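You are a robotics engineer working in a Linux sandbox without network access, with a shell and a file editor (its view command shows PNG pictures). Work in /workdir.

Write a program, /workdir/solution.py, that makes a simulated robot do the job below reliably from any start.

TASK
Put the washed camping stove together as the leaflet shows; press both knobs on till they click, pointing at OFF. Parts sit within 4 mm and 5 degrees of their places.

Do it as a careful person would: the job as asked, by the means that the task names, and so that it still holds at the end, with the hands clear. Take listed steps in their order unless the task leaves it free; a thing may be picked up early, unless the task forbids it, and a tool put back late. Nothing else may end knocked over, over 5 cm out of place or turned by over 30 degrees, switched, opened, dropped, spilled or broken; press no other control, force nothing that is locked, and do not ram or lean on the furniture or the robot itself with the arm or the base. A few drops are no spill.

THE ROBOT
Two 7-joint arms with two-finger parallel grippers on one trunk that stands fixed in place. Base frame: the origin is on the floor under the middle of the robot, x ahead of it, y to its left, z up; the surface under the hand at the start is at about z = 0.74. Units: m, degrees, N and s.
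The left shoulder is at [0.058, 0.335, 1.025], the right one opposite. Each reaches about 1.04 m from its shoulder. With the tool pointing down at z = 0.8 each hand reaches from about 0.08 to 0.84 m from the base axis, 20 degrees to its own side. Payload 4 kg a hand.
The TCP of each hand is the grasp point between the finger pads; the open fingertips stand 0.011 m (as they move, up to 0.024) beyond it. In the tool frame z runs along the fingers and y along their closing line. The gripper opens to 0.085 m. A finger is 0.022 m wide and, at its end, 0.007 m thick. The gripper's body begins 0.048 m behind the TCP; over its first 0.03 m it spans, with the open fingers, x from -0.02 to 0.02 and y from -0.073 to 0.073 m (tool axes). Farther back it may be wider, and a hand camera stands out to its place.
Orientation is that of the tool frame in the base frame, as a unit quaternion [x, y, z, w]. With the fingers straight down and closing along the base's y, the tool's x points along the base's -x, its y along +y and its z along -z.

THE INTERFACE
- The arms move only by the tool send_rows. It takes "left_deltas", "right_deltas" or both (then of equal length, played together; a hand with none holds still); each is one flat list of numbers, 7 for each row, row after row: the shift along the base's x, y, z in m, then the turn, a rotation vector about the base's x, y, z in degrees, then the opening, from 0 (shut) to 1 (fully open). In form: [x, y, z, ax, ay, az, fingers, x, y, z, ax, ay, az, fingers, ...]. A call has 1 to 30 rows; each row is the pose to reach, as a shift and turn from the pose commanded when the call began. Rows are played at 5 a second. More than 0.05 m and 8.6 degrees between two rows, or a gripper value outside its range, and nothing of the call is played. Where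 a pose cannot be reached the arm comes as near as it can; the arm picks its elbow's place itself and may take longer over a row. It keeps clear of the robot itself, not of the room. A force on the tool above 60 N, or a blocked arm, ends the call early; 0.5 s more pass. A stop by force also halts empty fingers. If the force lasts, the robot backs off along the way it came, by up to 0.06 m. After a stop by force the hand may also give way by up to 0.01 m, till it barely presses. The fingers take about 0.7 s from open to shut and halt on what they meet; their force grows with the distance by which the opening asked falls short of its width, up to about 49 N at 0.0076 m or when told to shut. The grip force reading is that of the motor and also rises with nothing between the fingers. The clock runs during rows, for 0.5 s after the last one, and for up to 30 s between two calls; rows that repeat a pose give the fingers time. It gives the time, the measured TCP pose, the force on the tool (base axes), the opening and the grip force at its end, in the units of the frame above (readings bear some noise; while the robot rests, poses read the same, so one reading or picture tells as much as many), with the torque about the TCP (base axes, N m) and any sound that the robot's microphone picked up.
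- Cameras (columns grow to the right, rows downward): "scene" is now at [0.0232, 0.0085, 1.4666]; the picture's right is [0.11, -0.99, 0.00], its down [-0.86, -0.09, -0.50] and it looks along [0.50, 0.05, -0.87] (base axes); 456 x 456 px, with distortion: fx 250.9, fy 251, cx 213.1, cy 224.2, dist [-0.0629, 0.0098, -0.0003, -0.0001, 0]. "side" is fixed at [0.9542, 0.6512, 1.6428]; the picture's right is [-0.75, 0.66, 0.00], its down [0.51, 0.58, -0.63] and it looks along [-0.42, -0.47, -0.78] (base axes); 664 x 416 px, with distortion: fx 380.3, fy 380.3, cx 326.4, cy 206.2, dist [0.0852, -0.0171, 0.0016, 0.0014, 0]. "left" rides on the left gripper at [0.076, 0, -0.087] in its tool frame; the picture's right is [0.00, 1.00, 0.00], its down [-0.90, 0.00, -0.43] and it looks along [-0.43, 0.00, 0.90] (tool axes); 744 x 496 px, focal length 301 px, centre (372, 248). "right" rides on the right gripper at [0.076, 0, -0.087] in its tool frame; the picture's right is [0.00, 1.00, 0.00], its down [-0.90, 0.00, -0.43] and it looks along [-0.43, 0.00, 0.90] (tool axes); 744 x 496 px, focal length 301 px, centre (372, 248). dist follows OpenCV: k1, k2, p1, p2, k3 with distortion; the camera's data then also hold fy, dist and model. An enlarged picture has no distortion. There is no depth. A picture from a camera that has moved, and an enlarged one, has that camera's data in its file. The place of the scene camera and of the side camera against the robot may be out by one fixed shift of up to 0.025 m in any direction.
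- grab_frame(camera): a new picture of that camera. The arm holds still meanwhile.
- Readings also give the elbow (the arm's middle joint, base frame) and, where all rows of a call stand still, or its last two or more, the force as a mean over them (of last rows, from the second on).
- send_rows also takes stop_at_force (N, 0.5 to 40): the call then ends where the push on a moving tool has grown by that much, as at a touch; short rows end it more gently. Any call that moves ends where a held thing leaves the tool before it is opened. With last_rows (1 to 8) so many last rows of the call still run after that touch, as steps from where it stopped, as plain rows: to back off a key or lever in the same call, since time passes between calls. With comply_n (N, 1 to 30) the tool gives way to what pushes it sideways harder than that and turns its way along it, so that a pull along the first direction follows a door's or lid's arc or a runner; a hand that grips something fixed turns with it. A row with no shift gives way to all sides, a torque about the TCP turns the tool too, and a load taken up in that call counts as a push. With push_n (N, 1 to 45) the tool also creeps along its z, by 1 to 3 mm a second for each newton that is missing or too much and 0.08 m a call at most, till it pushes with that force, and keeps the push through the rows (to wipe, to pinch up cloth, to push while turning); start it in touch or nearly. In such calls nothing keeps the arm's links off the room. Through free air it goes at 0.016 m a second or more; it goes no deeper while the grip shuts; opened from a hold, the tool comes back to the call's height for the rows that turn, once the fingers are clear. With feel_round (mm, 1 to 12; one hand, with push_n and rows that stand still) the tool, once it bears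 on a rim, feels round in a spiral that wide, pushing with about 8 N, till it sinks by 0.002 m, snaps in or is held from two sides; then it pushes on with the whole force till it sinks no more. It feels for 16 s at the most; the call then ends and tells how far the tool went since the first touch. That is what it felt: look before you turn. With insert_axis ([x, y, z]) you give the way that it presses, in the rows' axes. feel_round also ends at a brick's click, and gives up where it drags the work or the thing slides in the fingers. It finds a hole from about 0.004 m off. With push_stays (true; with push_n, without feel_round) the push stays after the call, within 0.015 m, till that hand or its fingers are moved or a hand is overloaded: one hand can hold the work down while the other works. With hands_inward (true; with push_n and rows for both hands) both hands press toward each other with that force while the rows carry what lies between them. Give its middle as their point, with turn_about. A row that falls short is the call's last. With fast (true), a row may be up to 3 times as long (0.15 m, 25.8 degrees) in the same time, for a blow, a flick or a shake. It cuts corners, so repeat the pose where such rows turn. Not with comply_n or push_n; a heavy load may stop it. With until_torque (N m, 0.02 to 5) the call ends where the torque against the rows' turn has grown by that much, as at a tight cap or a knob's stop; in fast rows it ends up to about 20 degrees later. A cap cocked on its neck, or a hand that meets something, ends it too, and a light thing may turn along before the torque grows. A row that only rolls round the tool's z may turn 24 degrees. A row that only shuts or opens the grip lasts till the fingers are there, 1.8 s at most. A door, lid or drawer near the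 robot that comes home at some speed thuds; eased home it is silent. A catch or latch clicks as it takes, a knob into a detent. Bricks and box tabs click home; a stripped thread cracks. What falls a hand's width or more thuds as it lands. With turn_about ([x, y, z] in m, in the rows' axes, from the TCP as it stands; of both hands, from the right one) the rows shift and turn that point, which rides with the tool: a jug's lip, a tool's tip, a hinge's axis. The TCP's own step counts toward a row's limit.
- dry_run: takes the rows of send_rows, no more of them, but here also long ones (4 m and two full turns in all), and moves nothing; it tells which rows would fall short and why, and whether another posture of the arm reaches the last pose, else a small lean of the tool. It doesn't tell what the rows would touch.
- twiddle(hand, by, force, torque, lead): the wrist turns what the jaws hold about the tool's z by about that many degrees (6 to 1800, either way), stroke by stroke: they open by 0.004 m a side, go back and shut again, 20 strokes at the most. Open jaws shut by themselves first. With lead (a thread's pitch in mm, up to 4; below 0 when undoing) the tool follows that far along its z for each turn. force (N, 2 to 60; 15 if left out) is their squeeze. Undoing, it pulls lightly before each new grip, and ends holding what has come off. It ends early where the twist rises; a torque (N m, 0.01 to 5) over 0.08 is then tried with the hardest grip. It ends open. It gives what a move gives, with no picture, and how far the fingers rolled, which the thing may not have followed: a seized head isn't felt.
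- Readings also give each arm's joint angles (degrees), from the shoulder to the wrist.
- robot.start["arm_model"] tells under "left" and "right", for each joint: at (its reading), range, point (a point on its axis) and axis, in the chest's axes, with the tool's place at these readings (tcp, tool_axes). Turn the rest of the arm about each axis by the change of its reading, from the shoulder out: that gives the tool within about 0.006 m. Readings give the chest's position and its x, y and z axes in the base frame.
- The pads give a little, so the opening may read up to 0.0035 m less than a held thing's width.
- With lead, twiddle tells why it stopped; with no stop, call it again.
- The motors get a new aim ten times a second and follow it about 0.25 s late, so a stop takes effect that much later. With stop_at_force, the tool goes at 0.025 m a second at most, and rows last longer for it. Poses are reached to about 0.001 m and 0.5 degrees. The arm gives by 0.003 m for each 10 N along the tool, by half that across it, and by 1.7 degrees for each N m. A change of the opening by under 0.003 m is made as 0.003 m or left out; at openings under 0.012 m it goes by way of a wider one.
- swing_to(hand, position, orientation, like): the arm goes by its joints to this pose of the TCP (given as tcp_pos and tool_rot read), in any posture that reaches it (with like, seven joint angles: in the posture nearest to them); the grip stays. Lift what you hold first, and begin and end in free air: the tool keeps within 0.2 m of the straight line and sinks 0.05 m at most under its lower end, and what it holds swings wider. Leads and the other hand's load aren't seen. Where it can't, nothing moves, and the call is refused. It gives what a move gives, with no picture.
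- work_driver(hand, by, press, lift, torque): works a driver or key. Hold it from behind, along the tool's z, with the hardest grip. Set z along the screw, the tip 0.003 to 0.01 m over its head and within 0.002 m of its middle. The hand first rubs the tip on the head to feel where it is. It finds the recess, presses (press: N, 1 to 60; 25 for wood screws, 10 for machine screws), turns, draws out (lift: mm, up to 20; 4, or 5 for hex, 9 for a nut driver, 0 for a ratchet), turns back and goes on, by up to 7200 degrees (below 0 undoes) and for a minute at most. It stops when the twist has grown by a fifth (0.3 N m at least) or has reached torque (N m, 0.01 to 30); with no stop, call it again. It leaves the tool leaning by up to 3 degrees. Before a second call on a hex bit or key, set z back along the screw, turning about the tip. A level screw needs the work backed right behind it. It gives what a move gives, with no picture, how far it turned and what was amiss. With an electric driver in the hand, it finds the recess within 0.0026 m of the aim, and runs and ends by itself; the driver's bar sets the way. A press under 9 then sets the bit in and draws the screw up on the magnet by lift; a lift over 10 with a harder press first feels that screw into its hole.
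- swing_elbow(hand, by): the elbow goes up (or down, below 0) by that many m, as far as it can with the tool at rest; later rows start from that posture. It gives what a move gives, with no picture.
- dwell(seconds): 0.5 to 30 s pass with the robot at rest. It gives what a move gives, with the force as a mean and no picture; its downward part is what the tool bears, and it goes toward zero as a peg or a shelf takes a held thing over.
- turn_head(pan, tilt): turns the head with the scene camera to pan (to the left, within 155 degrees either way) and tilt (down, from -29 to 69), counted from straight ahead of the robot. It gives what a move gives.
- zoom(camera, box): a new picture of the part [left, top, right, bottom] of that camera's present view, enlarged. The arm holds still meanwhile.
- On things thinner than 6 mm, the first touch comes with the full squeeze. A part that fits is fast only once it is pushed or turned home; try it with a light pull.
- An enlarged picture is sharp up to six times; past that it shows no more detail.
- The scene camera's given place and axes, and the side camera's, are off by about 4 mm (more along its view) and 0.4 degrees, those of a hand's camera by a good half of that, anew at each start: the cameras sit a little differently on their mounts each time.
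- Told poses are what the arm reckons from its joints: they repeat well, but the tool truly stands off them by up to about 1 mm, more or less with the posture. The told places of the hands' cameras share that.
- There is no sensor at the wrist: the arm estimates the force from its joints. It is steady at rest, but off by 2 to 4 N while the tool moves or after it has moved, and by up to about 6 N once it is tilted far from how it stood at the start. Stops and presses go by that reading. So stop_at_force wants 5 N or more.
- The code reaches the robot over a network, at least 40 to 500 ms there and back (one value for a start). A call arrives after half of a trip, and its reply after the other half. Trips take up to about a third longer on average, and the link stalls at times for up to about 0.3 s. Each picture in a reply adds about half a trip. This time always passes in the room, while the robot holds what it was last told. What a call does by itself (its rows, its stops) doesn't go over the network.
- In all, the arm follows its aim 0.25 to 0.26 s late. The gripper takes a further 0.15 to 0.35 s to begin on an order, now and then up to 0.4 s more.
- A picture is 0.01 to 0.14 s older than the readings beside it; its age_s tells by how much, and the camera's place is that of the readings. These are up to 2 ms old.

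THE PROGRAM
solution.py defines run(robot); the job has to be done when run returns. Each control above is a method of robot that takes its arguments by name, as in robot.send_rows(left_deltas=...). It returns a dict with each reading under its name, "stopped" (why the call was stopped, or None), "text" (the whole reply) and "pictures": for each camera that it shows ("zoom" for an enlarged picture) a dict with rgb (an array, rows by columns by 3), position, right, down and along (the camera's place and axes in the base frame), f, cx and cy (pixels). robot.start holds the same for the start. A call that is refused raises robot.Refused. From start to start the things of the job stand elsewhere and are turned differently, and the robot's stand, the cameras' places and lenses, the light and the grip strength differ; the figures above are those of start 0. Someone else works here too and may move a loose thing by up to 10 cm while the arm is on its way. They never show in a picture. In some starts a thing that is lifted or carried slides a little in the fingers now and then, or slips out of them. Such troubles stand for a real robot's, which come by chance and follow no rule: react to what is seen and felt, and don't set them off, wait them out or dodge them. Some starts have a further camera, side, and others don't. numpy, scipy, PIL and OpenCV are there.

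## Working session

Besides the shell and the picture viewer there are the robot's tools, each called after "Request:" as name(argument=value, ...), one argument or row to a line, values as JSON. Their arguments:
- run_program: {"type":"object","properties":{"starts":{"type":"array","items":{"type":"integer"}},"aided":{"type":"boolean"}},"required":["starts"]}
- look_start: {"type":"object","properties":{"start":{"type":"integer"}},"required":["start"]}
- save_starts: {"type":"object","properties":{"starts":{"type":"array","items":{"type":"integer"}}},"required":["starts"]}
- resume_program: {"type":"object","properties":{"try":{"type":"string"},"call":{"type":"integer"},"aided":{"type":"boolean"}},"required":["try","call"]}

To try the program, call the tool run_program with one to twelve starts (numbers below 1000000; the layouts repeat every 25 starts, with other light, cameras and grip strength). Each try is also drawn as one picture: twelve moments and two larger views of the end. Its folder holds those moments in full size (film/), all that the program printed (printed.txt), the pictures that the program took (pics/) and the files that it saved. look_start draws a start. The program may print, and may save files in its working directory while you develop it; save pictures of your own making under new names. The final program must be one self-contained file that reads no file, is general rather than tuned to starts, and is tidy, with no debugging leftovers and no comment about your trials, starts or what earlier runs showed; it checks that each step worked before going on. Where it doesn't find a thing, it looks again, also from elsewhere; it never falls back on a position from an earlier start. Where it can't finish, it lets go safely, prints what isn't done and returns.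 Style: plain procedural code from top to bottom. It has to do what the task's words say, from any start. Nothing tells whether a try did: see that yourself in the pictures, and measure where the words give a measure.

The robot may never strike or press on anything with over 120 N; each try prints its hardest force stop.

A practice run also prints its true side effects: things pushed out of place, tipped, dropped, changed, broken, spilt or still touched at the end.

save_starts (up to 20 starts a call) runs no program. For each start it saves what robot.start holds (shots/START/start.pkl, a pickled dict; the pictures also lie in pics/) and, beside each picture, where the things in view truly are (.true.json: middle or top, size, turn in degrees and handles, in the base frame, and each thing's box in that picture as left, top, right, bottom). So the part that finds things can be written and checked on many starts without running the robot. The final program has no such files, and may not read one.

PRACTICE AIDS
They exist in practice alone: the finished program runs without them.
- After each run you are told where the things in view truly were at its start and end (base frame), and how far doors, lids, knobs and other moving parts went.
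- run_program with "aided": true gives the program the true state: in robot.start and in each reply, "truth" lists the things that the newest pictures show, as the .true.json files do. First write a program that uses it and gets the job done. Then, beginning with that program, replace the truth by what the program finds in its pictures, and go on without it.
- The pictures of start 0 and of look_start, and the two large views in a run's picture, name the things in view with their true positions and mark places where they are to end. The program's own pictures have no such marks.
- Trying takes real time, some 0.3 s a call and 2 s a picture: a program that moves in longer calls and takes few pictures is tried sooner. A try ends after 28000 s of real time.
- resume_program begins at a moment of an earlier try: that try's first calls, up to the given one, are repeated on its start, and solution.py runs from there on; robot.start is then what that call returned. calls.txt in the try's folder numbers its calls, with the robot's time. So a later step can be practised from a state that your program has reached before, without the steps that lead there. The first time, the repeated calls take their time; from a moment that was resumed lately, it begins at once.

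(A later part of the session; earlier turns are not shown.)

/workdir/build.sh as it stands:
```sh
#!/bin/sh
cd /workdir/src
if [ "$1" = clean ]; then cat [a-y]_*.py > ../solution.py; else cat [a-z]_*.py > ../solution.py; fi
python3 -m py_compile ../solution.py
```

Request:
run_program(
  starts=[536,537,538,539,540,541,542,543,544,545,546,547],
)

```text
start 536: the program ran to its end; ended at 531 s after 336 calls; force stops 0; side effects: none; picture: runs/040_start536/film.png
truly, at the start (base frame, m): drip ring middle [0.548, 0.323, 0.747], turned 75.0 degrees; large burner body middle [0.515, 0.19, 0.75], turned -90.0 degrees; large flame ring middle [0.524, 0.112, 0.748], turned -96.0 degrees; large burner cap middle [0.552, 0.48, 0.747], turned -12.0 degrees; pan support middle [0.745, 0.3, 0.768], turned -110.0 degrees; wind shield middle [0.714, 0.461, 0.786], turned -75.0 degrees; drip ring middle [0.605, -0.309, 0.747], turned -89.0 degrees; small burner body middle [0.48, -0.247, 0.75], turned -96.0 degrees; small flame ring middle [0.526, -0.14, 0.748], turned -28.0 degrees; small burner cap middle [0.564, -0.443, 0.747], turned -99.0 degrees; pan support middle [0.747, -0.32, 0.768], turned 91.0 degrees; wind shield middle [0.811, -0.458, 0.786], turned -87.0 degrees; stove knob middle [0.493, 0.034, 0.75], turned -23.0 degrees; stove knob middle [0.526, -0.074, 0.75], turned 25.0 degrees; camping stove middle [0.707, 0.0, 0.781], turned -90.0 degrees
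truly, at the end (base frame, m): drip ring middle [0.724, 0.094, 0.805], turned 35.0 degrees; large burner body middle [0.725, 0.095, 0.813], turned -79.0 degrees; large flame ring middle [0.725, 0.094, 0.825], turned -95.0 degrees; large burner cap middle [0.725, 0.094, 0.835], turned -52.0 degrees; pan support middle [0.725, 0.094, 0.826], turned 180.0 degrees; wind shield middle [0.714, 0.186, 0.84], turned -90.0 degrees; drip ring middle [0.723, -0.095, 0.805], turned -61.0 degrees; small burner body middle [0.724, -0.095, 0.813], turned -86.0 degrees; small flame ring middle [0.724, -0.094, 0.825], turned -38.0 degrees; small burner cap middle [0.724, -0.094, 0.835], turned -68.0 degrees; pan support middle [0.724, -0.094, 0.826], turned -180.0 degrees; wind shield middle [0.714, -0.186, 0.84], turned -90.0 degrees; stove knob middle [0.62, 0.032, 0.811], turned -90.0 degrees; stove knob middle [0.62, -0.032, 0.811], turned -90.0 degrees
The stove is put together.

start 537: the program ran to its end; ended at 803 s after 474 calls; force stops 0; side effects: none; picture: runs/040_start537/film.png
truly, at the start (base frame, m): drip ring middle [0.531, 0.355, 0.747], turned -95.0 degrees; large burner body middle [0.412, 0.317, 0.75], turned -47.0 degrees; large flame ring middle [0.495, -0.115, 0.748], turned 176.0 degrees; large burner cap middle [0.529, 0.562, 0.747], turned -180.0 degrees; pan support middle [0.695, 0.35, 0.768], turned -110.0 degrees; wind shield middle [0.701, 0.474, 0.786], turned -91.0 degrees; drip ring middle [0.494, -0.243, 0.747], turned -163.0 degrees; small burner body middle [0.448, 0.039, 0.75], turned -103.0 degrees; small flame ring middle [0.416, -0.104, 0.748], turned -86.0 degrees; small burner cap middle [0.58, -0.41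, 0.747], turned -98.0 degrees; pan support middle [0.695, -0.25, 0.768], turned -70.0 degrees; wind shield middle [0.711, -0.401, 0.786], turned -89.0 degrees; stove knob middle [0.455, 0.19, 0.75], turned -147.0 degrees; stove knob middle [0.439, 0.119, 0.75], turned 162.0 degrees; camping stove middle [0.658, 0.05, 0.781], turned -90.0 degrees; shield stand middle [0.701, 0.474, 0.755], turned -91.0 degrees
truly, at the end (base frame, m): drip ring middle [0.673, 0.145, 0.805], turned -114.0 degrees; large burner body middle [0.675, 0.145, 0.813], turned -64.0 degrees; large flame ring middle [0.675, 0.144, 0.825], turned 175.0 degrees; large burner cap middle [0.674, 0.143, 0.835], turned 130.0 degrees; pan support middle [0.674, 0.144, 0.826], turned 180.0 degrees; wind shield middle [0.664, 0.236, 0.84], turned -90.0 degrees; drip ring middle [0.675, -0.045, 0.805], turned -133.0 degrees; small burner body middle [0.674, -0.045, 0.813], turned -133.0 degrees; small flame ring middle [0.675, -0.044, 0.825], turned -96.0 degrees; small burner cap middle [0.675, -0.044, 0.835], turned -68.0 degrees; pan support middle [0.676, -0.044, 0.826], turned 0.0 degrees; wind shield middle [0.412, -0.527, 0.741], turned -173.0 degrees; stove knob middle [0.57, 0.082, 0.811], turned -90.0 degrees; stove knob middle [0.57, 0.018, 0.811], turned -90.0 degrees; shield stand middle [0.711, -0.401, 0.755], turned -88.0 degrees
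The pan support (right): it is not where it was
The wind shield (right): stopped in row 8 (right hand): the held thing left the tool; the commanded pose is now the measured one
The wind shield (right): the left arm fell short of its goal
The wind shield (right): the left arm fell short of its goal
The wind shield (right): the left arm fell short of its goal
The wind shield (right): the left arm fell short of its goal
The wind shield (right): no hand can take it where it lies
The wind shield (right): no hand can take it where it lies
The wind shield (right): no hand can take it where it lies
The wind shield (right): no hand can take it where it lies
The wind shield (right): no hand can take it where it lies
The wind shield (right): no hand can take it where it lies
The wind shield (right): no hand can take it where it lies
The wind shield (right): no hand can take it where it lies
The wind shield (right): no hand can take it where it lies
The wind shield (right): no hand can take it where it lies
The wind shield (right): no hand can take it where it lies
The wind shield (right): no hand can take it where it lies
Giving up on the wind shield (right).
Not done: wind shield (right)

start 538: the program ran to its end; ended at 568 s after 358 calls; force stops 0; side effects: none; picture: runs/040_start538/film.png
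truly, at the start (base frame, m): drip ring middle [0.542, 0.494, 0.747], turned -79.0 degrees; large burner body middle [0.447, 0.36, 0.75], turned -48.0 degrees; large flame ring middle [0.518, 0.253, 0.748], turned -118.0 degrees; large burner cap middle [0.613, 0.628, 0.747], turned 39.0 degrees; pan support middle [0.74, 0.403, 0.768], turned 177.0 degrees; wind shield middle [0.738, 0.519, 0.786], turned -84.0 degrees; drip ring middle [0.553, -0.2, 0.747], turned -96.0 degrees; small burner body middle [0.558, -0.305, 0.75], turned -59.0 degrees; small flame ring middle [0.543, 0.01, 0.748], turned -71.0 degrees; small burner cap middle [0.507, -0.095, 0.747], turned 105.0 degrees; pan support middle [0.779, -0.202, 0.768], turned 168.0 degrees; wind shield middle [0.69, -0.34, 0.786], turned -79.0 degrees; stove knob middle [0.513, 0.169, 0.75], turned -127.0 degrees; stove knob middle [0.543, 0.076, 0.75], turned -27.0 degrees; shield stand middle [0.738, 0.519, 0.755], turned -84.0 degrees
truly, at the end (base frame, m): drip ring middle [0.725, 0.194, 0.805], turned -118.0 degrees; large burner body middle [0.725, 0.195, 0.813], turned -56.0 degrees; large flame ring middle [0.726, 0.194, 0.825], turned -118.0 degrees; large burner cap middle [0.725, 0.194, 0.835], turned 0.0 degrees; pan support middle [0.724, 0.194, 0.826], turned 90.0 degrees; wind shield middle [0.715, 0.286, 0.84], turned -90.0 degrees; drip ring middle [0.725, 0.005, 0.805], turned -126.0 degrees; small burner body middle [0.725, 0.005, 0.813], turned -30.0 degrees; small flame ring middle [0.725, 0.005, 0.825], turned -73.0 degrees; small burner cap middle [0.725, 0.006, 0.835], turned 105.0 degrees; pan support middle [0.725, 0.006, 0.826], turned 180.0 degrees; wind shield middle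 [0.715, -0.086, 0.84], turned -90.0 degrees; stove knob middle [0.62, 0.132, 0.811], turned -90.0 degrees; stove knob middle [0.62, 0.068, 0.811], turned -90.0 degrees
The stove is put together.

start 539: the program ran to its end; ended at 495 s after 328 calls; force stops 0; side effects: none; picture: runs/040_start539/film.png
truly, at the start (base frame, m): drip ring middle [0.513, 0.2, 0.747], turned -91.0 degrees; large burner body middle [0.513, 0.075, 0.75], turned -80.0 degrees; large flame ring middle [0.518, -0.27, 0.748], turned 91.0 degrees; large burner cap middle [0.566, 0.332, 0.747], turned 11.0 degrees; pan support middle [0.745, 0.2, 0.768], turned -110.0 degrees; wind shield middle [0.822, 0.332, 0.786], turned -82.0 degrees; drip ring middle [0.58, -0.395, 0.747], turned -90.0 degrees; small burner body middle [0.464, -0.16, 0.75], turned -86.0 degrees; small flame ring middle [0.488, -0.397, 0.748], turned 91.0 degrees; small burner cap middle [0.536, -0.506, 0.747], turned 144.0 degrees; pan support middle [0.731, -0.414, 0.768], turned 101.0 degrees; wind shield middle [0.667, -0.534, 0.786], turned -92.0 degrees; stove knob middle [0.471, 0.001, 0.75], turned 171.0 degrees; stove knob middle [0.524, -0.143, 0.75], turned 146.0 degrees; camping stove middle [0.707, -0.1, 0.781], turned -90.0 degrees
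truly, at the end (base frame, m): drip ring middle [0.725, -0.006, 0.805], turned -61.0 degrees; large burner body middle [0.724, -0.005, 0.813], turned -76.0 degrees; large flame ring middle [0.724, -0.005, 0.825], turned 106.0 degrees; large burner cap middle [0.724, -0.006, 0.835], turned -19.0 degrees; pan support middle [0.724, -0.006, 0.826], turned -180.0 degrees; wind shield middle [0.715, 0.086, 0.84], turned -90.0 degrees; drip ring middle [0.723, -0.195, 0.805], turned -71.0 degrees; small burner body middle [0.725, -0.195, 0.813], turned -95.0 degrees; small flame ring middle [0.725, -0.194, 0.825], turned 111.0 degrees; small burner cap middle [0.726, -0.194, 0.835], turned 174.0 degrees; pan support middle [0.725, -0.194, 0.826], turned -180.0 degrees; wind shield middle [0.714, -0.286, 0.84], turned -90.0 degrees; stove knob middle [0.62, -0.068, 0.811], turned -90.0 degrees; stove knob middle [0.62, -0.132, 0.811], turned -90.0 degrees; shield stand middle [0.667, -0.534, 0.755], turned -91.0 degrees
The stove is put together.

start 540: the program ran to its end; ended at 514 s after 339 calls; force stops 0; side effects: none; picture: runs/040_start540/film.png
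truly, at the start (base frame, m): drip ring middle [0.725, 0.412, 0.747], turned 180.0 degrees; large burner body middle [0.553, 0.345, 0.75], turned -105.0 degrees; large flame ring middle [0.521, 0.234, 0.748], turned -151.0 degrees; large burner cap middle [0.522, 0.585, 0.747], turned 64.0 degrees; pan support middle [0.963, 0.395, 0.768], turned -20.0 degrees; wind shield middle [0.666, 0.544, 0.786], turned -80.0 degrees; drip ring middle [0.546, -0.192, 0.747], turned -79.0 degrees; small burner body middle [0.529, -0.306, 0.75], turned -7.0 degrees; small flame ring middle [0.522, -0.047, 0.748], turned 108.0 degrees; small burner cap middle [0.673, -0.429, 0.747], turned 77.0 degrees; pan support middle [0.745, -0.2, 0.768], turned -70.0 degrees; wind shield middle [0.747, -0.356, 0.786], turned -93.0 degrees; stove knob middle [0.542, 0.133, 0.75], turned -39.0 degrees; stove knob middle [0.529, 0.057, 0.75], turned -56.0 degrees; camping stove middle [0.708, 0.1, 0.781], turned -90.0 degrees; shield stand middle [0.747, -0.356, 0.755], turned -93.0 degrees
truly, at the end (base frame, m): drip ring middle [0.725, 0.194, 0.805], turned -169.0 degrees; large burner body middle [0.724, 0.194, 0.813], turned -49.0 degrees; large flame ring middle [0.725, 0.194, 0.825], turned -151.0 degrees; large burner cap middle [0.725, 0.193, 0.835], turned 25.0 degrees; pan support middle [0.725, 0.193, 0.826], turned -90.0 degrees; wind shield middle [0.715, 0.285, 0.84], turned -90.0 degrees; drip ring middle [0.724, 0.004, 0.805], turned -109.0 degrees; small burner body middle [0.725, 0.005, 0.813], turned 22.0 degrees; small flame ring middle [0.724, 0.005, 0.825], turned 106.0 degrees; small burner cap middle [0.724, 0.006, 0.835], turned 97.0 degrees; pan support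 middle [0.725, 0.005, 0.826], turned 0.0 degrees; wind shield middle [0.715, -0.086, 0.84], turned -90.0 degrees; stove knob middle [0.62, 0.132, 0.811], turned -90.0 degrees; stove knob middle [0.62, 0.068, 0.811], turned -90.0 degrees; shield stand middle [0.666, 0.544, 0.755], turned -80.0 degrees
The large burner body (left): it is not where it was
The stove is put together.

start 541: the program ran to its end; ended at 596 s after 369 calls; force stops 0; side effects: none; picture: runs/040_start541/film.png
truly, at the start (base frame, m): drip ring middle [0.545, 0.33, 0.747], turned -75.0 degrees; large burner body middle [0.415, 0.392, 0.75], turned 114.0 degrees; large flame ring middle [0.471, 0.181, 0.748], turned -96.0 degrees; large burner cap middle [0.806, 0.54, 0.747], turned 16.0 degrees; pan support middle [0.793, 0.354, 0.768], turned -107.0 degrees; wind shield middle [0.668, 0.475, 0.786], turned -91.0 degrees; drip ring middle [0.466, -0.27, 0.747], turned 82.0 degrees; small burner body middle [0.502, -0.169, 0.75], turned -174.0 degrees; small flame ring middle [0.467, -0.07, 0.748], turned 111.0 degrees; small burner cap middle [0.531, -0.391, 0.747], turned -111.0 degrees; pan support middle [0.695, -0.25, 0.768], turned -70.0 degrees; wind shield middle [0.756, -0.409, 0.786], turned -112.0 degrees; stove knob middle [0.44, 0.094, 0.75], turned 22.0 degrees; stove knob middle [0.489, 0.004, 0.75], turned -53.0 degrees; camping stove middle [0.658, 0.05, 0.781], turned -90.0 degrees; shield stand middle [0.668, 0.475, 0.755], turned -91.0 degrees
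truly, at the end (base frame, m): drip ring middle [0.675, 0.145, 0.805], turned -86.0 degrees; large burner body middle [0.674, 0.145, 0.813], turned 84.0 degrees; large flame ring middle [0.675, 0.145, 0.825], turned -96.0 degrees; large burner cap middle [0.674, 0.145, 0.835], turned -31.0 degrees; pan support middle [0.675, 0.145, 0.826], turned -180.0 degrees; wind shield middle [0.665, 0.235, 0.84], turned -90.0 degrees; drip ring middle [0.674, -0.045, 0.805], turned 107.0 degrees; small burner body middle [0.674, -0.045, 0.813], turned -175.0 degrees; small flame ring middle [0.675, -0.044, 0.825], turned 100.0 degrees; small burner cap middle [0.675, -0.044, 0.835], turned -81.0 degrees; pan support middle [0.675, -0.044, 0.826], turned 0.0 degrees; wind shield middle [0.664, -0.136, 0.84], turned -90.0 degrees; stove knob middle [0.57, 0.082, 0.811], turned -90.0 degrees; stove knob middle [0.57, 0.018, 0.811], turned -90.0 degrees
The large burner cap (left): stopped in row 5 (left hand): the held thing left the tool; the commanded pose is now the measured one
The pan support (right): stopped in row 5 (right hand): the held thing left the tool; the commanded pose is now the measured one
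The stove is put together.

start 542: the program ran to its end; ended at 705 s after 422 calls; force stops 0; side effects: none; picture: runs/040_start542/film.png
truly, at the start (base frame, m): drip ring middle [0.647, 0.334, 0.747], turned -93.0 degrees; large burner body middle [0.501, 0.233, 0.75], turned -76.0 degrees; large flame ring middle [0.538, 0.145, 0.748], turned -12.0 degrees; large burner cap middle [0.496, 0.481, 0.747], turned -98.0 degrees; pan support middle [0.874, 0.369, 0.768], turned 174.0 degrees; wind shield middle [0.632, 0.498, 0.786], turned -117.0 degrees; drip ring middle [0.58, -0.245, 0.747], turned -90.0 degrees; small burner body middle [0.544, -0.345, 0.75], turned -47.0 degrees; small flame ring middle [0.52, -0.139, 0.748], turned -80.0 degrees; small burner cap middle [0.847, -0.475, 0.747], turned -179.0 degrees; pan support middle [0.745, -0.25, 0.768], turned -70.0 degrees; wind shield middle [0.732, -0.377, 0.786], turned -90.0 degrees; stove knob middle [0.508, 0.067, 0.75], turned 53.0 degrees; stove knob middle [0.526, -0.02, 0.75], turned 89.0 degrees; shield stand middle [0.632, 0.498, 0.755], turned -117.0 degrees; camping stove middle [0.708, 0.05, 0.781], turned -90.0 degrees
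truly, at the end (base frame, m): drip ring middle [0.724, 0.144, 0.805], turned -73.0 degrees; large burner body middle [0.724, 0.144, 0.813], turned -89.0 degrees; large flame ring middle [0.725, 0.144, 0.825], turned -5.0 degrees; large burner cap middle [0.725, 0.143, 0.835], turned -138.0 degrees; pan support middle [0.725, 0.143, 0.826], turned 90.0 degrees; wind shield middle [0.714, 0.236, 0.84], turned -90.0 degrees; drip ring middle [0.724, -0.045, 0.805], turned -37.0 degrees; small burner body middle [0.724, -0.045, 0.813], turned -26.0 degrees; small flame ring middle [0.725, -0.044, 0.825], turned -82.0 degrees; small burner cap middle [0.724, -0.044, 0.835], turned -139.0 degrees; pan support middle [0.724, -0.045, 0.826], turned 0.0 degrees; wind shield middle [0.713, -0.136, 0.84], turned -90.0 degrees; stove knob middle [0.62, 0.082, 0.811], turned -89.0 degrees; stove knob middle [0.62, 0.018, 0.811], turned -90.0 degrees; shield stand middle [0.631, 0.497, 0.755], turned -117.0 degrees
The large burner body (left): stopped in row 4 (left hand): the held thing left the tool; the commanded pose is now the measured one
The pan support (left): stopped in row 5 (left hand): the held thing left the tool; the commanded pose is now the measured one
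The wind shield (right): stopped in row 5 (right hand): the held thing left the tool; the commanded pose is now the measured one
The stove is put together.

start 543: the program ran to its end; ended at 649 s after 396 calls; force stops 0; side effects: none; picture: runs/040_start543/film.png
truly, at the start (base frame, m): drip ring middle [0.498, 0.406, 0.747], turned -117.0 degrees; large burner body middle [0.507, 0.219, 0.75], turned -91.0 degrees; large flame ring middle [0.547, 0.145, 0.748], turned -88.0 degrees; large burner cap middle [0.601, 0.557, 0.747], turned 76.0 degrees; pan support middle [0.681, 0.347, 0.768], turned -175.0 degrees; wind shield middle [0.719, 0.472, 0.786], turned -88.0 degrees; drip ring middle [0.599, -0.243, 0.747], turned -87.0 degrees; small burner body middle [0.527, -0.374, 0.75], turned -14.0 degrees; small flame ring middle [0.463, -0.165, 0.748], turned 89.0 degrees; small burner cap middle [0.657, -0.454, 0.747], turned 150.0 degrees; pan support middle [0.778, -0.241, 0.768], turned -82.0 degrees; wind shield middle [0.686, -0.367, 0.786], turned -93.0 degrees; stove knob middle [0.542, -0.016, 0.75], turned -115.0 degrees; stove knob middle [0.537, -0.145, 0.75], turned -150.0 degrees; camping stove middle [0.708, 0.05, 0.781], turned -90.0 degrees; shield stand middle [0.686, -0.367, 0.755], turned -93.0 degrees
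truly, at the end (base frame, m): drip ring middle [0.724, 0.144, 0.805], turned -157.0 degrees; large burner body middle [0.724, 0.145, 0.813], turned -98.0 degrees; large flame ring middle [0.725, 0.144, 0.825], turned -95.0 degrees; large burner cap middle [0.726, 0.144, 0.835], turned 36.0 degrees; pan support middle [0.725, 0.144, 0.826], turned 180.0 degrees; wind shield middle [0.715, 0.236, 0.84], turned -90.0 degrees; drip ring middle [0.724, -0.046, 0.805], turned -37.0 degrees; small burner body middle [0.724, -0.046, 0.813], turned -8.0 degrees; small flame ring middle [0.724, -0.045, 0.825], turned 89.0 degrees; small burner cap middle [0.724, -0.045, 0.835], turned 163.0 degrees; pan support middle [0.726, -0.046, 0.826], turned 0.0 degrees; wind shield middle [0.714, -0.136, 0.84], turned -90.0 degrees; stove knob middle [0.62, 0.082, 0.811], turned -90.0 degrees; stove knob middle [0.62, 0.018, 0.811], turned -90.0 degrees
The small burner body (right): stopped in row 11 (right hand): the held thing left the tool; the commanded pose is now the measured one
The small burner body (right): it is not where it was
The stove is put together.

start 544: the program ran to its end; ended at 637 s after 358 calls; force stops 0; side effects: none; picture: runs/040_start544/film.png
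truly, at the start (base frame, m): drip ring middle [0.614, 0.36, 0.747], turned -88.0 degrees; large burner body middle [0.57, 0.242, 0.75], turned -91.0 degrees; large flame ring middle [0.585, 0.166, 0.748], turned -88.0 degrees; large burner cap middle [0.556, 0.503, 0.747], turned -151.0 degrees; pan support middle [0.795, 0.353, 0.768], turned -107.0 degrees; wind shield middle [0.706, 0.518, 0.786], turned -87.0 degrees; drip ring middle [0.625, -0.254, 0.747], turned -89.0 degrees; small burner body middle [0.521, -0.286, 0.75], turned 158.0 degrees; small flame ring middle [0.591, -0.072, 0.748], turned 57.0 degrees; small burner cap middle [0.525, -0.38, 0.747], turned 176.0 degrees; pan support middle [0.795, -0.25, 0.768], turned -70.0 degrees; wind shield middle [0.673, -0.394, 0.786], turned -104.0 degrees; stove knob middle [0.55, 0.001, 0.75], turned -107.0 degrees; stove knob middle [0.535, 0.063, 0.75], turned 171.0 degrees; shield stand middle [0.673, -0.394, 0.755], turned -104.0 degrees; camping stove middle [0.758, 0.05, 0.781], turned -90.0 degrees
truly, at the end (base frame, m): drip ring middle [0.774, 0.145, 0.805], turned -148.0 degrees; large burner body middle [0.774, 0.144, 0.813], turned -71.0 degrees; large flame ring middle [0.775, 0.144, 0.825], turned -85.0 degrees; large burner cap middle [0.775, 0.143, 0.835], turned 179.0 degrees; pan support middle [0.775, 0.144, 0.826], turned -180.0 degrees; wind shield middle [0.765, 0.236, 0.84], turned -90.0 degrees; drip ring middle [0.775, -0.045, 0.805], turned -10.0 degrees; small burner body middle [0.774, -0.045, 0.813], turned 167.0 degrees; small flame ring middle [0.775, -0.044, 0.825], turned 47.0 degrees; small burner cap middle [0.775, -0.043, 0.835], turned -154.0 degrees; pan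 support middle [0.775, -0.044, 0.826], turned 0.0 degrees; wind shield middle [0.763, -0.136, 0.84], turned -90.0 degrees; stove knob middle [0.67, 0.018, 0.811], turned -90.0 degrees; stove knob middle [0.67, 0.082, 0.811], turned -90.0 degrees
The large flame ring (left): it is not where it was
The stove is put together.

start 545: the program ran to its end; ended at 562 s after 364 calls; force stops 0; side effects: none; picture: runs/040_start545/film.png
truly, at the start (base frame, m): drip ring middle [0.639, 0.313, 0.747], turned -114.0 degrees; large burner body middle [0.453, 0.325, 0.75], turned 118.0 degrees; large flame ring middle [0.516, 0.149, 0.748], turned 142.0 degrees; large burner cap middle [0.548, 0.445, 0.747], turned -124.0 degrees; pan support middle [0.855, 0.297, 0.768], turned -104.0 degrees; wind shield middle [0.703, 0.469, 0.786], turned -106.0 degrees; drip ring middle [0.55, -0.388, 0.747], turned -99.0 degrees; small burner body middle [0.549, -0.218, 0.75], turned -152.0 degrees; small flame ring middle [0.55, -0.142, 0.748], turned -22.0 degrees; small burner cap middle [0.662, -0.495, 0.747], turned -126.0 degrees; pan support middle [0.745, -0.3, 0.768], turned -70.0 degrees; wind shield middle [0.804, -0.462, 0.786], turned -90.0 degrees; stove knob middle [0.485, -0.09, 0.75], turned -155.0 degrees; stove knob middle [0.546, 0.004, 0.75], turned 123.0 degrees; camping stove middle [0.707, 0.0, 0.781], turned -90.0 degrees
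truly, at the end (base frame, m): drip ring middle [0.724, 0.095, 0.805], turned -153.0 degrees; large burner body middle [0.724, 0.094, 0.813], turned 98.0 degrees; large flame ring middle [0.724, 0.094, 0.825], turned 143.0 degrees; large burner cap middle [0.724, 0.094, 0.835], turned -153.0 degrees; pan support middle [0.724, 0.093, 0.826], turned 180.0 degrees; wind shield middle [0.714, 0.186, 0.84], turned -90.0 degrees; drip ring middle [0.725, -0.094, 0.805], turned -59.0 degrees; small burner body middle [0.725, -0.095, 0.813], turned -143.0 degrees; small flame ring middle [0.725, -0.095, 0.825], turned -23.0 degrees; small burner cap middle [0.725, -0.094, 0.835], turned -86.0 degrees; pan support middle [0.725, -0.095, 0.826], turned 0.0 degrees; wind shield middle [0.715, -0.186, 0.84], turned -90.0 degrees; stove knob middle [0.62, -0.032, 0.811], turned -90.0 degrees; stove knob middle [0.62, 0.032, 0.811], turned -90.0 degrees
The stove is put together.

start 546: the program ran to its end; ended at 542 s after 367 calls; force stops 0; side effects: none; picture: runs/040_start546/film.png
truly, at the start (base frame, m): drip ring middle [0.485, 0.274, 0.747], turned -93.0 degrees; large burner body middle [0.53, 0.455, 0.75], turned -178.0 degrees; large flame ring middle [0.478, 0.096, 0.748], turned 59.0 degrees; large burner cap middle [0.803, 0.422, 0.747], turned 108.0 degrees; pan support middle [0.691, 0.259, 0.768], turned -95.0 degrees; wind shield middle [0.649, 0.372, 0.786], turned -93.0 degrees; drip ring middle [0.528, -0.39, 0.747], turned -86.0 degrees; small burner body middle [0.437, -0.196, 0.75], turned 178.0 degrees; small flame ring middle [0.434, -0.266, 0.748], turned 91.0 degrees; small burner cap middle [0.545, -0.545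, 0.747], turned 36.0 degrees; pan support middle [0.695, -0.35, 0.768], turned -70.0 degrees; wind shield middle [0.716, -0.512, 0.786], turned -108.0 degrees; stove knob middle [0.451, 0.012, 0.75], turned -120.0 degrees; stove knob middle [0.494, -0.128, 0.75], turned -125.0 degrees; camping stove middle [0.657, -0.05, 0.781], turned -90.0 degrees; shield stand middle [0.716, -0.512, 0.755], turned -108.0 degrees
truly, at the end (base frame, m): drip ring middle [0.675, 0.044, 0.805], turned -123.0 degrees; large burner body middle [0.674, 0.044, 0.813], turned 151.0 degrees; large flame ring middle [0.673, 0.044, 0.825], turned 69.0 degrees; large burner cap middle [0.673, 0.044, 0.835], turned 78.0 degrees; pan support middle [0.674, 0.045, 0.826], turned -90.0 degrees; wind shield middle [0.664, 0.136, 0.84], turned -90.0 degrees; drip ring middle [0.674, -0.144, 0.805], turned -66.0 degrees; small burner body middle [0.674, -0.145, 0.813], turned 168.0 degrees; small flame ring middle [0.675, -0.144, 0.825], turned 101.0 degrees; small burner cap middle [0.675, -0.144, 0.835], turned 76.0 degrees; pan support middle [0.676, -0.144, 0.826], turned 0.0 degrees; wind shield middle [0.665, -0.235, 0.841], turned -90.0 degrees; stove knob middle [0.57, -0.018, 0.811], turned -90.0 degrees; stove knob middle [0.57, -0.082, 0.811], turned -90.0 degrees
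The stove is put together.

start 547: the program ran to its end; ended at 592 s after 349 calls; force stops 0; side effects: none; picture: runs/040_start547/film.png
truly, at the start (base frame, m): drip ring middle [0.49, 0.25, 0.747], turned -169.0 degrees; large burner body middle [0.477, 0.136, 0.75], turned -92.0 degrees; large flame ring middle [0.448, 0.057, 0.748], turned -85.0 degrees; large burner cap middle [0.468, 0.408, 0.747], turned 67.0 degrees; pan support middle [0.695, 0.25, 0.768], turned -110.0 degrees; wind shield middle [0.636, 0.42, 0.786], turned -105.0 degrees; drip ring middle [0.503, -0.365, 0.747], turned 136.0 degrees; small burner body middle [0.49, -0.08, 0.75], turned 106.0 degrees; small flame ring middle [0.437, -0.161, 0.748], turned 6.0 degrees; small burner cap middle [0.534, -0.621, 0.747], turned -163.0 degrees; pan support middle [0.695, -0.35, 0.768], turned -70.0 degrees; wind shield middle [0.689, -0.512, 0.786], turned -103.0 degrees; stove knob middle [0.438, -0.017, 0.75], turned -122.0 degrees; stove knob middle [0.419, -0.083, 0.75], turned 119.0 degrees; camping stove middle [0.657, -0.05, 0.781], turned -90.0 degrees; shield stand middle [0.689, -0.512, 0.755], turned -103.0 degrees
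truly, at the end (base frame, m): drip ring middle [0.674, 0.045, 0.805], turned 162.0 degrees; large burner body middle [0.675, 0.045, 0.813], turned -83.0 degrees; large flame ring middle [0.675, 0.044, 0.825], turned -65.0 degrees; large burner cap middle [0.675, 0.044, 0.835], turned 37.0 degrees; pan support middle [0.675, 0.045, 0.826], turned 180.0 degrees; wind shield middle [0.665, 0.136, 0.84], turned -90.0 degrees; drip ring middle [0.675, -0.144, 0.805], turned 154.0 degrees; small burner body middle [0.674, -0.145, 0.813], turned 105.0 degrees; small flame ring middle [0.675, -0.145, 0.825], turned 5.0 degrees; small burner cap middle [0.675, -0.145, 0.835], turned -113.0 degrees; pan support middle [0.675, -0.144, 0.826], turned 0.0 degrees; wind shield middle [0.664, -0.236, 0.84], turned -90.0 degrees; stove knob middle [0.57, -0.018, 0.811], turned -90.0 degrees; stove knob middle [0.57, -0.082, 0.811], turned -90.0 degrees; shield stand middle [0.636, 0.42, 0.755], turned -105.0 degrees
The stove is put together.
```

View /workdir/runs/040_start537/film.png

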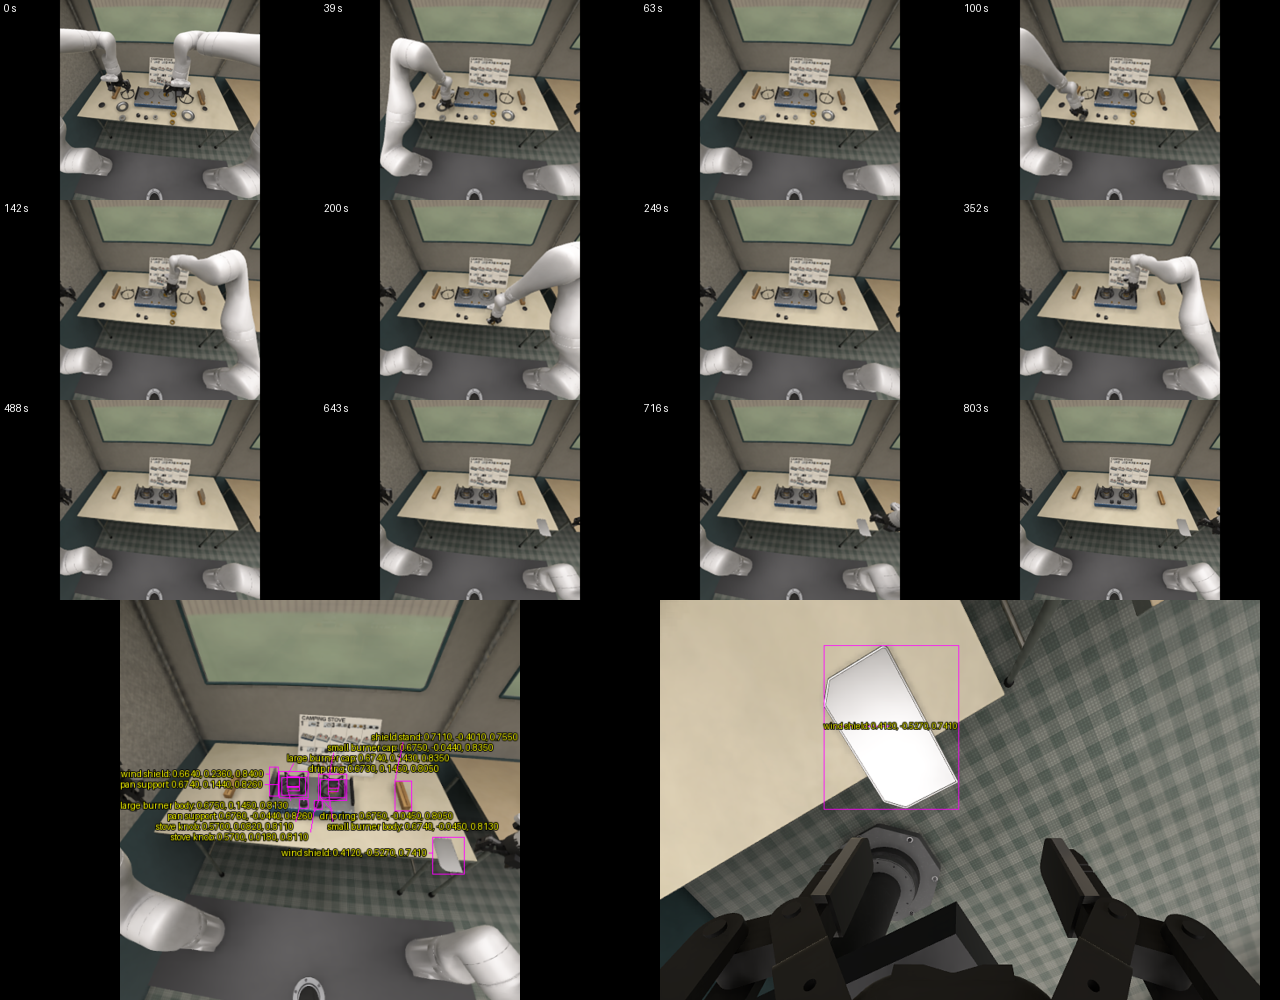

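```bash
cd /workdir; cp solution.py solution_v36.py; cp -r src src_v36; sed -n 1000,1265p solution.py
```

```text
def plan_slide(part):
    """The level shifts by which a lying shield gets past everything to stand out over the table's front edge."""
    points, boxes, options = apply(part.pose, SHIELD.solid.edges[::3, 0]), obstacles(part, shift()), []
    forward = world.table_edge + 24 - middle_of(SHIELD, part.pose)[0]
    for along in range(-360, 361, 60):
        end = shift(forward, along) @ laid_flat(part.pose)
        way = plan(part, end, seat_of(part)) if abs(middle_of(SHIELD, end)[1] - world.stove[1, 3]) < 620 else None
        for aside in range(-100, 101, 20) if way else ():
            steps = np.array([(0, 0, 0), (0, aside, 0), (forward, aside, 0), (forward, along, 0)])
            track = np.concatenate([np.linspace(a, b, int(norm(b - a) / 10) + 1) for a, b in zip(steps, steps[1:])])
            rubbing = sum(np.maximum(8 - room_to(box, points + track[:, None]), 0).sum() for box in boxes)
            options.append(Record(cost=way.cost + rubbing / 4 + len(track) / 8, steps=steps))
    return cheapest(options)


# ---------------------------------------------------------------- finding things

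def set_up(robot):
    """Note how the arms and their cameras are built, and list the parts in the leaflet's order."""
    world.robot, world.reading = robot, robot.start
    world.opening = {hand: FULL_OPENING for hand in HANDS}
    world.wrist_sense, world.camera, world.stove, world.table_edge, world.carried = {}, {}, None, None, None
    world.leaflet_edges, world.awkward = {1: 320.0, -1: 320.0}, {hand: [] for hand in HANDS}
    for hand in HANDS:
        model, shot = robot.start["arm_model"][hand], robot.start["pictures"][hand]
        world.wrist_sense[hand] = -np.sign(np.dot(model["axis"][6], model["tool_axes"][2]))
        told = shift(*np.multiply(shot["position"], 1000))
        told[:3, :3] = Rotation.from_matrix(np.c_[shot["right"], shot["down"], shot["along"]]).as_matrix()
        world.camera[hand] = Record(mount=inv(tool_pose(hand)) @ told, focus=shot["f"], calibrated=False,
                                    size=np.array(shot["rgb"].shape[1::-1]),
                                    tint=np.median(warmth_of(shot["rgb"].astype(float))))
    pairs = ([DRIP] * 2, BODIES, FLAMES, CAPS, [PAN] * 2, [KNOB] * 2, [SHIELD] * 2)
    world.parts = [Record(kind=kind, side=side, pose=None, last_seen=None, home=None, done=False, tries=0)
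                   for pair in pairs for kind, side in zip(pair, (1, -1))]


def calibrate(hand):
    """Find from the open finger pads how the camera truly sits on the hand."""
    camera, shape = world.camera[hand], finger_shape(grip_width(hand))
    picture = take_picture(hand, place_of(tool_pose(hand) @ shift(z=-5)), 45)
    picture.free[3:-3, 3:-3] = 1
    steps = np.mgrid[-6:6.1:0.75, -7.5:7.6:0.75, -14:14.1:2].reshape(3, -1).T @ camera.mount[:3, :3].T
    fit = locate(shape, picture, picture.tool @ motion(np.c_[steps, 0 * steps]), 0.75, (5, 5, 5, 0.2, 0.2, 0.2))
    if fit.quality > 0.6:
        camera.mount, camera.calibrated = inv(fit.pose) @ picture.pose, True


def overview(offset=0):
    """Pictures of the whole table from both hands."""
    pictures = []
    for hand in HANDS:
        unwind(hand)
        rise(hand, 40)
        world.opening[hand] = FULL_OPENING
    rows = ((500, 12), (620, 18), (740, 28))
    for y, (x, lean) in [(450, row) for row in rows] + [(160, row) for row in rows[::-1]]:
        travel({hand: [shift(x + offset, (y + offset) * SIDE[hand], TABLE + 420) @ stance(lean) @ shift(*-CAMERA_PLACE)]
                for hand in HANDS})
        for hand in HANDS:
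            if not world.camera[hand].calibrated:
                calibrate(hand)
            pictures.append(take_picture(hand))
    for hand in HANDS:
        world.camera[hand].tint = np.percentile(np.concatenate(
            [warmth_of(picture.colour)[picture.free > 0] for picture in pictures if picture.hand == hand]), 75)
    return pictures


def find_stove(pictures):
    """Note where the stove and the table's front edge are; tells whether the pictures show the stove."""
    fits = []
    for picture in pictures:
        if abs(picture.pose[1, 3]) < 300:
            rough = best_poses(STOVE, [picture], sweep(STOVE, picture, DECK, 3, range(-12, 13, 3)), 4, 1, 1)[0]
            fits.append(locate(STOVE, picture, poses_round(rough.pose, 4.5, 1.5, (-1, 0, 1)), 1.5, (5, 5, 3, 0, 0, 3)))
    fits = [fit for fit in fits if fit.quality > 0.55]
    if not fits:
        return False
    best = max(fits, key=lambda fit: fit.quality)
    steps = [step_of(inv(best.pose) @ fit.pose) for fit in fits if gap_between(fit.pose, best.pose) < 6]
    pose = best.pose @ motion(np.median(steps, axis=0))
    stove = frame((*place_of(pose)[:2], DECK), yaw_of(pose))
    if world.stove is None or gap_between(stove, world.stove) > 3.5 or angle_between(stove, world.stove) > 1.3:
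        for part in world.parts:
            if part.done:
                part.pose = stove @ inv(world.stove) @ part.pose
        world.stove = stove
    if world.table_edge is None:
        lines = poses_round(stove @ shift(-300, 0, TABLE - DECK), (130, 0), 1)
        world.table_edge = best_poses(TABLE_EDGE, pictures, lines, 1.5, 1, 1)[0].pose[0, 3]
    return True


def candidates(kind, pictures, count):
    """The best fits of such a part standing on the table."""
    level, grain, turns = (TABLE + 4, 4, range(0, 180, 5)) if kind is SHIELD else (TABLE, 2, (0,))
    rough = []
    for picture in pictures:
        poses = sweep(kind.outline, picture, level, grain, turns)
        rough += best_poses(kind.outline, [picture], poses, 1.5 * grain, count, kind.radius)
    rough = [fit for fit in rough if not on_stove(fit.pose, 10)]
    chosen = []
    for fit in sorted(rough, key=lambda fit: -fit.score):
        if len(chosen) < 2 * count and sum(gap_between(fit.pose, other.pose) < kind.radius for other in chosen) < 2:
            chosen.append(fit)
    return [pin_down(kind, fit.picture, fit.pose, 5, 1.5) for fit in chosen]


def spacing(kind):
    """The room that such a part takes for itself round its middle."""
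    return 18 if kind is SHIELD else 0.75 * kind.radius


def find_parts(pictures):
    """Give each missing part the best fit that no other part has."""
    missing = [part for part in world.parts if part.pose is None]
    fits = [(kind, fit) for kind in KINDS if any(part.kind is kind for part in missing)
            for fit in candidates(kind, pictures, kind.count + 2)]
    for kind, fit in sorted(fits, key=lambda pair: -pair[1].quality):
        waiting = [part for part in missing if part.kind is kind and part.pose is None]
        taken = any(gap_between(part.pose, fit.pose) < spacing(kind) + spacing(part.kind)
                    for part in world.parts if part.pose is not None)
        if waiting and not taken and fit.quality > 0.62:
            part = max(waiting, key=lambda part: part.side * (fit.pose[1, 3] - world.stove[1, 3]))
            part.pose = fit.pose
    for kind in KINDS:
        pair = [part for part in missing if part.kind is kind and part.pose is not None]
        if len(pair) == 2 and pair[0].pose[1, 3] < pair[1].pose[1, 3]:
            pair[0].pose, pair[1].pose = pair[1].pose, pair[0].pose
    for part in missing:
        if part.pose is not None and (part.home is None or part.kind is SHIELD):
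            part.home = part.pose


def survey():
    """Find the stove and all parts whose place is not known, from other viewpoints too if need be."""
    for offset in (0, 50, -30):
        pictures = overview(offset)
        if find_stove(pictures) or world.stove is not None:
            find_parts(pictures)
            if all(part.pose is not None for part in world.parts):
                return
    if world.stove is None:
        raise Trouble("the stove was not found")


def look_down_on(spot, height, aside=0, slant=0):
    """A picture from above, from a little aside or slanting, taken by the hand that gets there best."""
    views, leans = [], np.arange(5, 46, 5)
    stances = [shift(-height * np.tan(np.radians(lean - 11)), aside, height) @ stance(lean) for lean in leans]
    for hand in HANDS:
        tools = frame(spot, bearing(hand, spot)) @ np.array(stances) @ shift(*-CAMERA_PLACE)
        costs = strain(hand, tools) + crowding(tools, FULL_OPENING, obstacles(None, shift()))
        costs += np.abs(leans - 12 - slant) / 8
        views.append((costs.min() + abs(spot[1] - SHOULDER[hand][1]) / 500, hand, tools[costs.argmin()]))
    _, hand, tool = min(views, key=lambda view: view[0])
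    get_ready(hand)
    world.opening[hand] = FULL_OPENING
    move(hand, tool)
    return take_picture(hand)


def landings(kind, spot, reach, count=200000):
    """Poses in which a part may have come to rest round the spot: on a face, on its side, or leaning."""
    pick = np.random.default_rng(0)
    usual = (90,) if kind is SHIELD else (0, 90, 180) if can_roll(kind) else (0,)
    leaning = (0, 0, 18) if can_roll(kind) else (0, 15, 45)
    tilt = pick.choice(usual, count) + pick.normal(size=count) * pick.choice(leaning, count)
    spin = pick.normal(size=count) * pick.choice((0, 0, 12) if kind is SHIELD else (180,), count)
    poses, angles = np.tile(np.eye(4), (count, 1, 1)), np.c_[pick.uniform(0, 360, count), tilt, spin]
    poses[:, :3, :3] = Rotation.from_euler("ZXZ", angles, degrees=True).as_matrix()
    poses[:, :2, 3] = spot[:2] + reach * pick.normal(size=(count, 2))
    ground = np.where(on_stove(poses, -5), DECK + pick.uniform(0, 22, count), TABLE + pick.choice((0, 0, 0, 6), count))
    poses = poses @ shift(z=-kind.height / 2)
    poses[:, 2, 3] += ground - heights_of(kind, poses).min(axis=1)
    return poses


def has_room(kind, poses):
    """For each pose, whether such a part could be there: neither under the ground nor where another one is."""
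    middles = poses @ shift(z=kind.height / 2)
    free = heights_of(kind, poses).min(axis=1) > np.where(on_stove(middles), DECK - 12, TABLE - 4)
    for other in world.parts:
        if other.pose is not None:
            apart = 7 if other.done and other.kind is not kind else kind.height / 2 + 10
            free &= norm(place_of(middles) - middle_of(other.kind, other.pose), axis=1) > apart
    return free


def find_tumbled(kind, pictures, poses):
    """The pose, in any attitude, at which all the pictures show such a part best; or None."""
    middle = shift(z=kind.height / 2)
    for narrowing, count in ((1, 60), (0.75, 30), (0.55, 12), (0.4, 6), (0.4, 1)):
        grain, poses = narrowing * (2 + kind.radius / 14), poses[has_room(kind, poses)]
        if len(poses) == 0:
            return None
        fits = best_poses(kind.solid, pictures, poses, grain, count, grain)
        spread = np.repeat((0.7 * grain, 0.8 * np.degrees(grain / kind.radius)), 3)
        poses = np.concatenate([scatter(fit.pose @ middle, spread, 9000 // count) for fit in fits]) @ inv(middle)
    return fits[0].pose if fits[0].score > 0.45 else None


def confirm(kind, hand, pose):
    """The fit of a part at this pose in an enlarged picture; one that rests on the table is fitted as doing so."""
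    picture = take_picture(hand, middle_of(kind, pose), kind.radius + 20)
    fit = pin_tumbled(kind, picture, pose)
    heights = heights_of(kind, fit.pose) - TABLE
    if kind is SHIELD and heights.max() < 10:
        spread = (3, 0, 3, 0, 2, 0)
        return locate(kind.solid, picture, scatter(laid_flat(fit.pose), spread, 1000), 1.2, spread)
    if kind is not SHIELD and heights.min() < 8 and tilt_of(fit.pose) < 20:
        level = pin_down(kind, picture, frame((*middle_of(kind, fit.pose)[:2], TABLE), yaw_of(fit.pose)), 4, 1.2)
        if level.quality > fit.quality - 0.05:
            return level
    if can_roll(kind) and heights.min() < 8 and tilt_of(fit.pose) > 160:
        lying = frame((*middle_of(kind, fit.pose)[:2], TABLE)) @ turned_over(kind)
        level = locate(kind.solid, picture, poses_round(lying, 4, 1.2), 1.2, (4, 4, 0.4, 0, 0, 0))
        if level.quality > fit.quality - 0.08:
            return level
    if heights.min() < 3:
        ray = middle_of(kind, fit.pose) - place_of(picture.pose)
        fit.pose = shift(*-heights.min() * ray / ray[2]) @ fit.pose
    return fit


def search(part):
    """Find a part again that is not where it was: near there however it lies, or else standing anywhere."""
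    if part.last_seen is not None:
        kind, spot = part.kind, np.r_[place_of(part.last_seen)[:2], TABLE]
        pictures = [look_down_on(spot, 320, aside, slant) for aside, slant in ((-120, 0), (0, 25), (120, 0))]
        find_parts(pictures)
        standing = np.empty((0, 4, 4)) if part.pose is None else scatter(part.pose, (2, 1, 1, 2, 1, 1), 1000)
        if kind is SHIELD and len(standing) and best_poses(SHEET, pictures, standing, 1.5, 1, 1)[0].score > 0.55:
            return
        part.pose = None
        for reach, aside, slant in ((55, 70, 0), (140, -50, 20)):
            guess = find_tumbled(kind, pictures, np.concatenate([standing, landings(kind, spot, reach)]))
            if guess is not None:
                outward = np.sign(guess[1, 3] - world.stove[1, 3])
                view = look_down_on(middle_of(kind, guess), 260, aside * outward, slant)
                fit = confirm(kind, view.hand, guess)
                if fit.quality > 0.6 and has_room(kind, fit.pose[None])[0]:
                    part.pose = fit.pose
                    return
    part.tries += MOST_TRIES // 4
    survey()


def lose(part, last_seen):
    part.pose, part.last_seen, part.done = None, last_seen, False


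# ---------------------------------------------------------------- the steps of the job

def stack_on(side):
    """The burner's parts that are on so far, from the body upward."""
    return [part for part in world.parts if part.done and part.side == side and part.kind in BODIES + FLAMES + CAPS]


def holds(hand, kind):
    return max(kind.width - 3.5, 1) < grip_width(hand) < kind.width + 5


def look_closely(hand, part):
```

```bash
cd /workdir; wc -l runs/040_start537/calls.txt; sed -n 345,480p runs/040_start537/calls.txt | cut -c1-150
```

```text
474 runs/040_start537/calls.txt
345 591.7 s send_rows
346 593.0 s send_rows
347 594.3 s send_rows
348 594.5 s grab_frame
349 596.2 s send_rows
350 596.4 s grab_frame
351 598.2 s send_rows
352 598.4 s grab_frame
353 604.8 s send_rows
354 604.9 s grab_frame
355 605.2 s zoom
356 609.4 s send_rows
357 610.7 s send_rows
358 610.9 s grab_frame
359 612.6 s send_rows
360 612.8 s grab_frame
361 614.6 s send_rows
362 614.8 s grab_frame
363 620.9 s send_rows
364 621.1 s grab_frame
365 621.4 s zoom
366 625.3 s send_rows
367 626.6 s send_rows
368 626.8 s grab_frame
369 628.5 s send_rows
370 628.7 s grab_frame
371 630.6 s send_rows
372 630.8 s grab_frame
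373 636.9 s send_rows
374 637.1 s grab_frame
375 637.4 s zoom
376 641.4 s send_rows
377 642.7 s send_rows
378 642.9 s grab_frame
379 644.6 s send_rows
380 644.8 s grab_frame
381 646.9 s send_rows
382 647.0 s grab_frame
383 653.2 s send_rows
384 653.4 s grab_frame
385 653.6 s zoom
386 657.6 s send_rows
387 658.9 s send_rows
388 659.1 s grab_frame
389 660.9 s send_rows
390 661.0 s grab_frame
391 662.2 s send_rows
392 663.9 s send_rows
393 667.1 s swing_to
394 669.5 s send_rows
395 669.7 s grab_frame
396 675.9 s send_rows
397 676.1 s grab_frame
398 676.4 s zoom
399 680.5 s send_rows
400 681.8 s send_rows
401 682.0 s grab_frame
402 683.7 s send_rows
403 683.9 s grab_frame
404 685.7 s send_rows
405 685.9 s grab_frame
406 692.0 s send_rows
407 692.2 s grab_frame
408 692.5 s zoom
409 696.6 s send_rows
410 697.9 s send_rows
411 698.0 s grab_frame
412 699.8 s send_rows
413 700.0 s grab_frame
414 701.9 s send_rows
415 702.1 s grab_frame
416 708.6 s send_rows
417 708.8 s grab_frame
418 709.0 s zoom
419 713.2 s send_rows
420 714.5 s send_rows
421 714.6 s grab_frame
422 716.4 s send_rows
423 716.6 s grab_frame
424 717.8 s send_rows
425 719.5 s send_rows
426 722.2 s swing_to
427 724.5 s send_rows
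428 724.7 s grab_frame
429 731.0 s send_rows
430 731.2 s grab_frame
431 731.5 s zoom
432 735.7 s send_rows
433 737.0 s send_rows
434 737.1 s grab_frame
435 738.9 s send_rows
436 739.1 s grab_frame
437 740.9 s send_rows
438 741.1 s grab_frame
439 747.4 s send_rows
440 747.6 s grab_frame
441 747.8 s zoom
442 752.0 s send_rows
443 753.3 s send_rows
444 753.5 s grab_frame
445 755.4 s send_rows
446 755.5 s grab_frame
447 757.5 s send_rows
448 757.6 s grab_frame
449 764.0 s send_rows
450 764.1 s grab_frame
451 764.4 s zoom
452 768.6 s send_rows
453 769.9 s send_rows
454 770.0 s grab_frame
455 771.8 s send_rows
456 772.0 s grab_frame
457 773.2 s send_rows
458 774.9 s send_rows
459 777.5 s swing_to
460 779.7 s send_rows
461 779.9 s grab_frame
462 786.2 s send_rows
463 786.4 s grab_frame
464 786.7 s zoom
465 790.7 s send_rows
466 792.1 s send_rows
467 792.3 s grab_frame
468 794.1 s send_rows
469 794.3 s grab_frame
470 796.1 s send_rows
471 796.3 s grab_frame
472 802.5 s send_rows
473 802.7 s grab_frame
474 803.0 s zoom
```

```bash
cd /workdir; cat res.sh; cat drop.sh; cat plantest.py | head -40; ./build.sh
```

```text
#!/bin/sh
cd /workdir; ./build.sh; cat dev/snap.py >> solution.py; echo "_SNAP=('$1',$2)" >> solution.py
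#!/bin/sh
cd /workdir; ./build.sh; cat dev/drop.py >> solution.py; echo "_P=$1; _RANGE=$2" >> solution.py; python3 -m py_compile solution.py
import time,sys
exec(''.join(open('/workdir/src/'+f).read() for f in ('a_head.py','b_kinds.py','c_motion.py','e_plan.py')))
from lay import LAY
NAME={'stove knob':'knob'}
KINDS=[DRIP,*BODIES,*FLAMES,*CAPS,PAN,KNOB,SHIELD]
def setup(L):
    world.table=740.; s=np.array(L['stove'])*1000; world.stove=frame((s[0]+16,s[1],798)); world.parts=[]; world.stands=[]
    for n,c,y in L['things']:
        k=[k for k in KINDS if k.name==NAME.get(n,n)][0]
        y=y+(45 if k is PAN else 90)
        world.parts.append(Record(kind=k,pose=frame((c[0]*1000,c[1]*1000,744 if k is SHIELD else 740),y),done=False))
        if k is SHIELD: world.stands.append(world.parts[-1].pose)
def seat(k,side):
    x,y={id(KNOB):(SPINDLE_X,SPINDLE_Y),id(SHIELD):(CHANNEL_X,CHANNEL_Y)}.get(id(k),(0,JET_Y))
    return world.stove@frame((x,y*side,k.seat),45 if k is PAN else 0)
STEPS=[(k,s) for pair in ([DRIP]*2,BODIES,FLAMES,CAPS,[PAN]*2,[KNOB]*2,[SHIELD]*2) for k,s in zip(pair,(1,-1))]
if __name__=='__main__':
  t=time.time()
  for i,L in LAY.items():
    setup(L); out=[]
    for k,s in STEPS:
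        p=max((p for p in world.parts if p.kind is k and not p.done),key=lambda p:p.pose[1,3]*s)
        b=plan(p,seat(k,s))
        out.append('%s%d:%d/%d:%.0f'%(b.hand[0],b.lean,wrap(b.take),wrap(b.put),b.cost) if b else 'NONE')
        p.pose=seat(k,s); p.done=True
    print(i,' '.join(out))
  print(time.time()-t)
```

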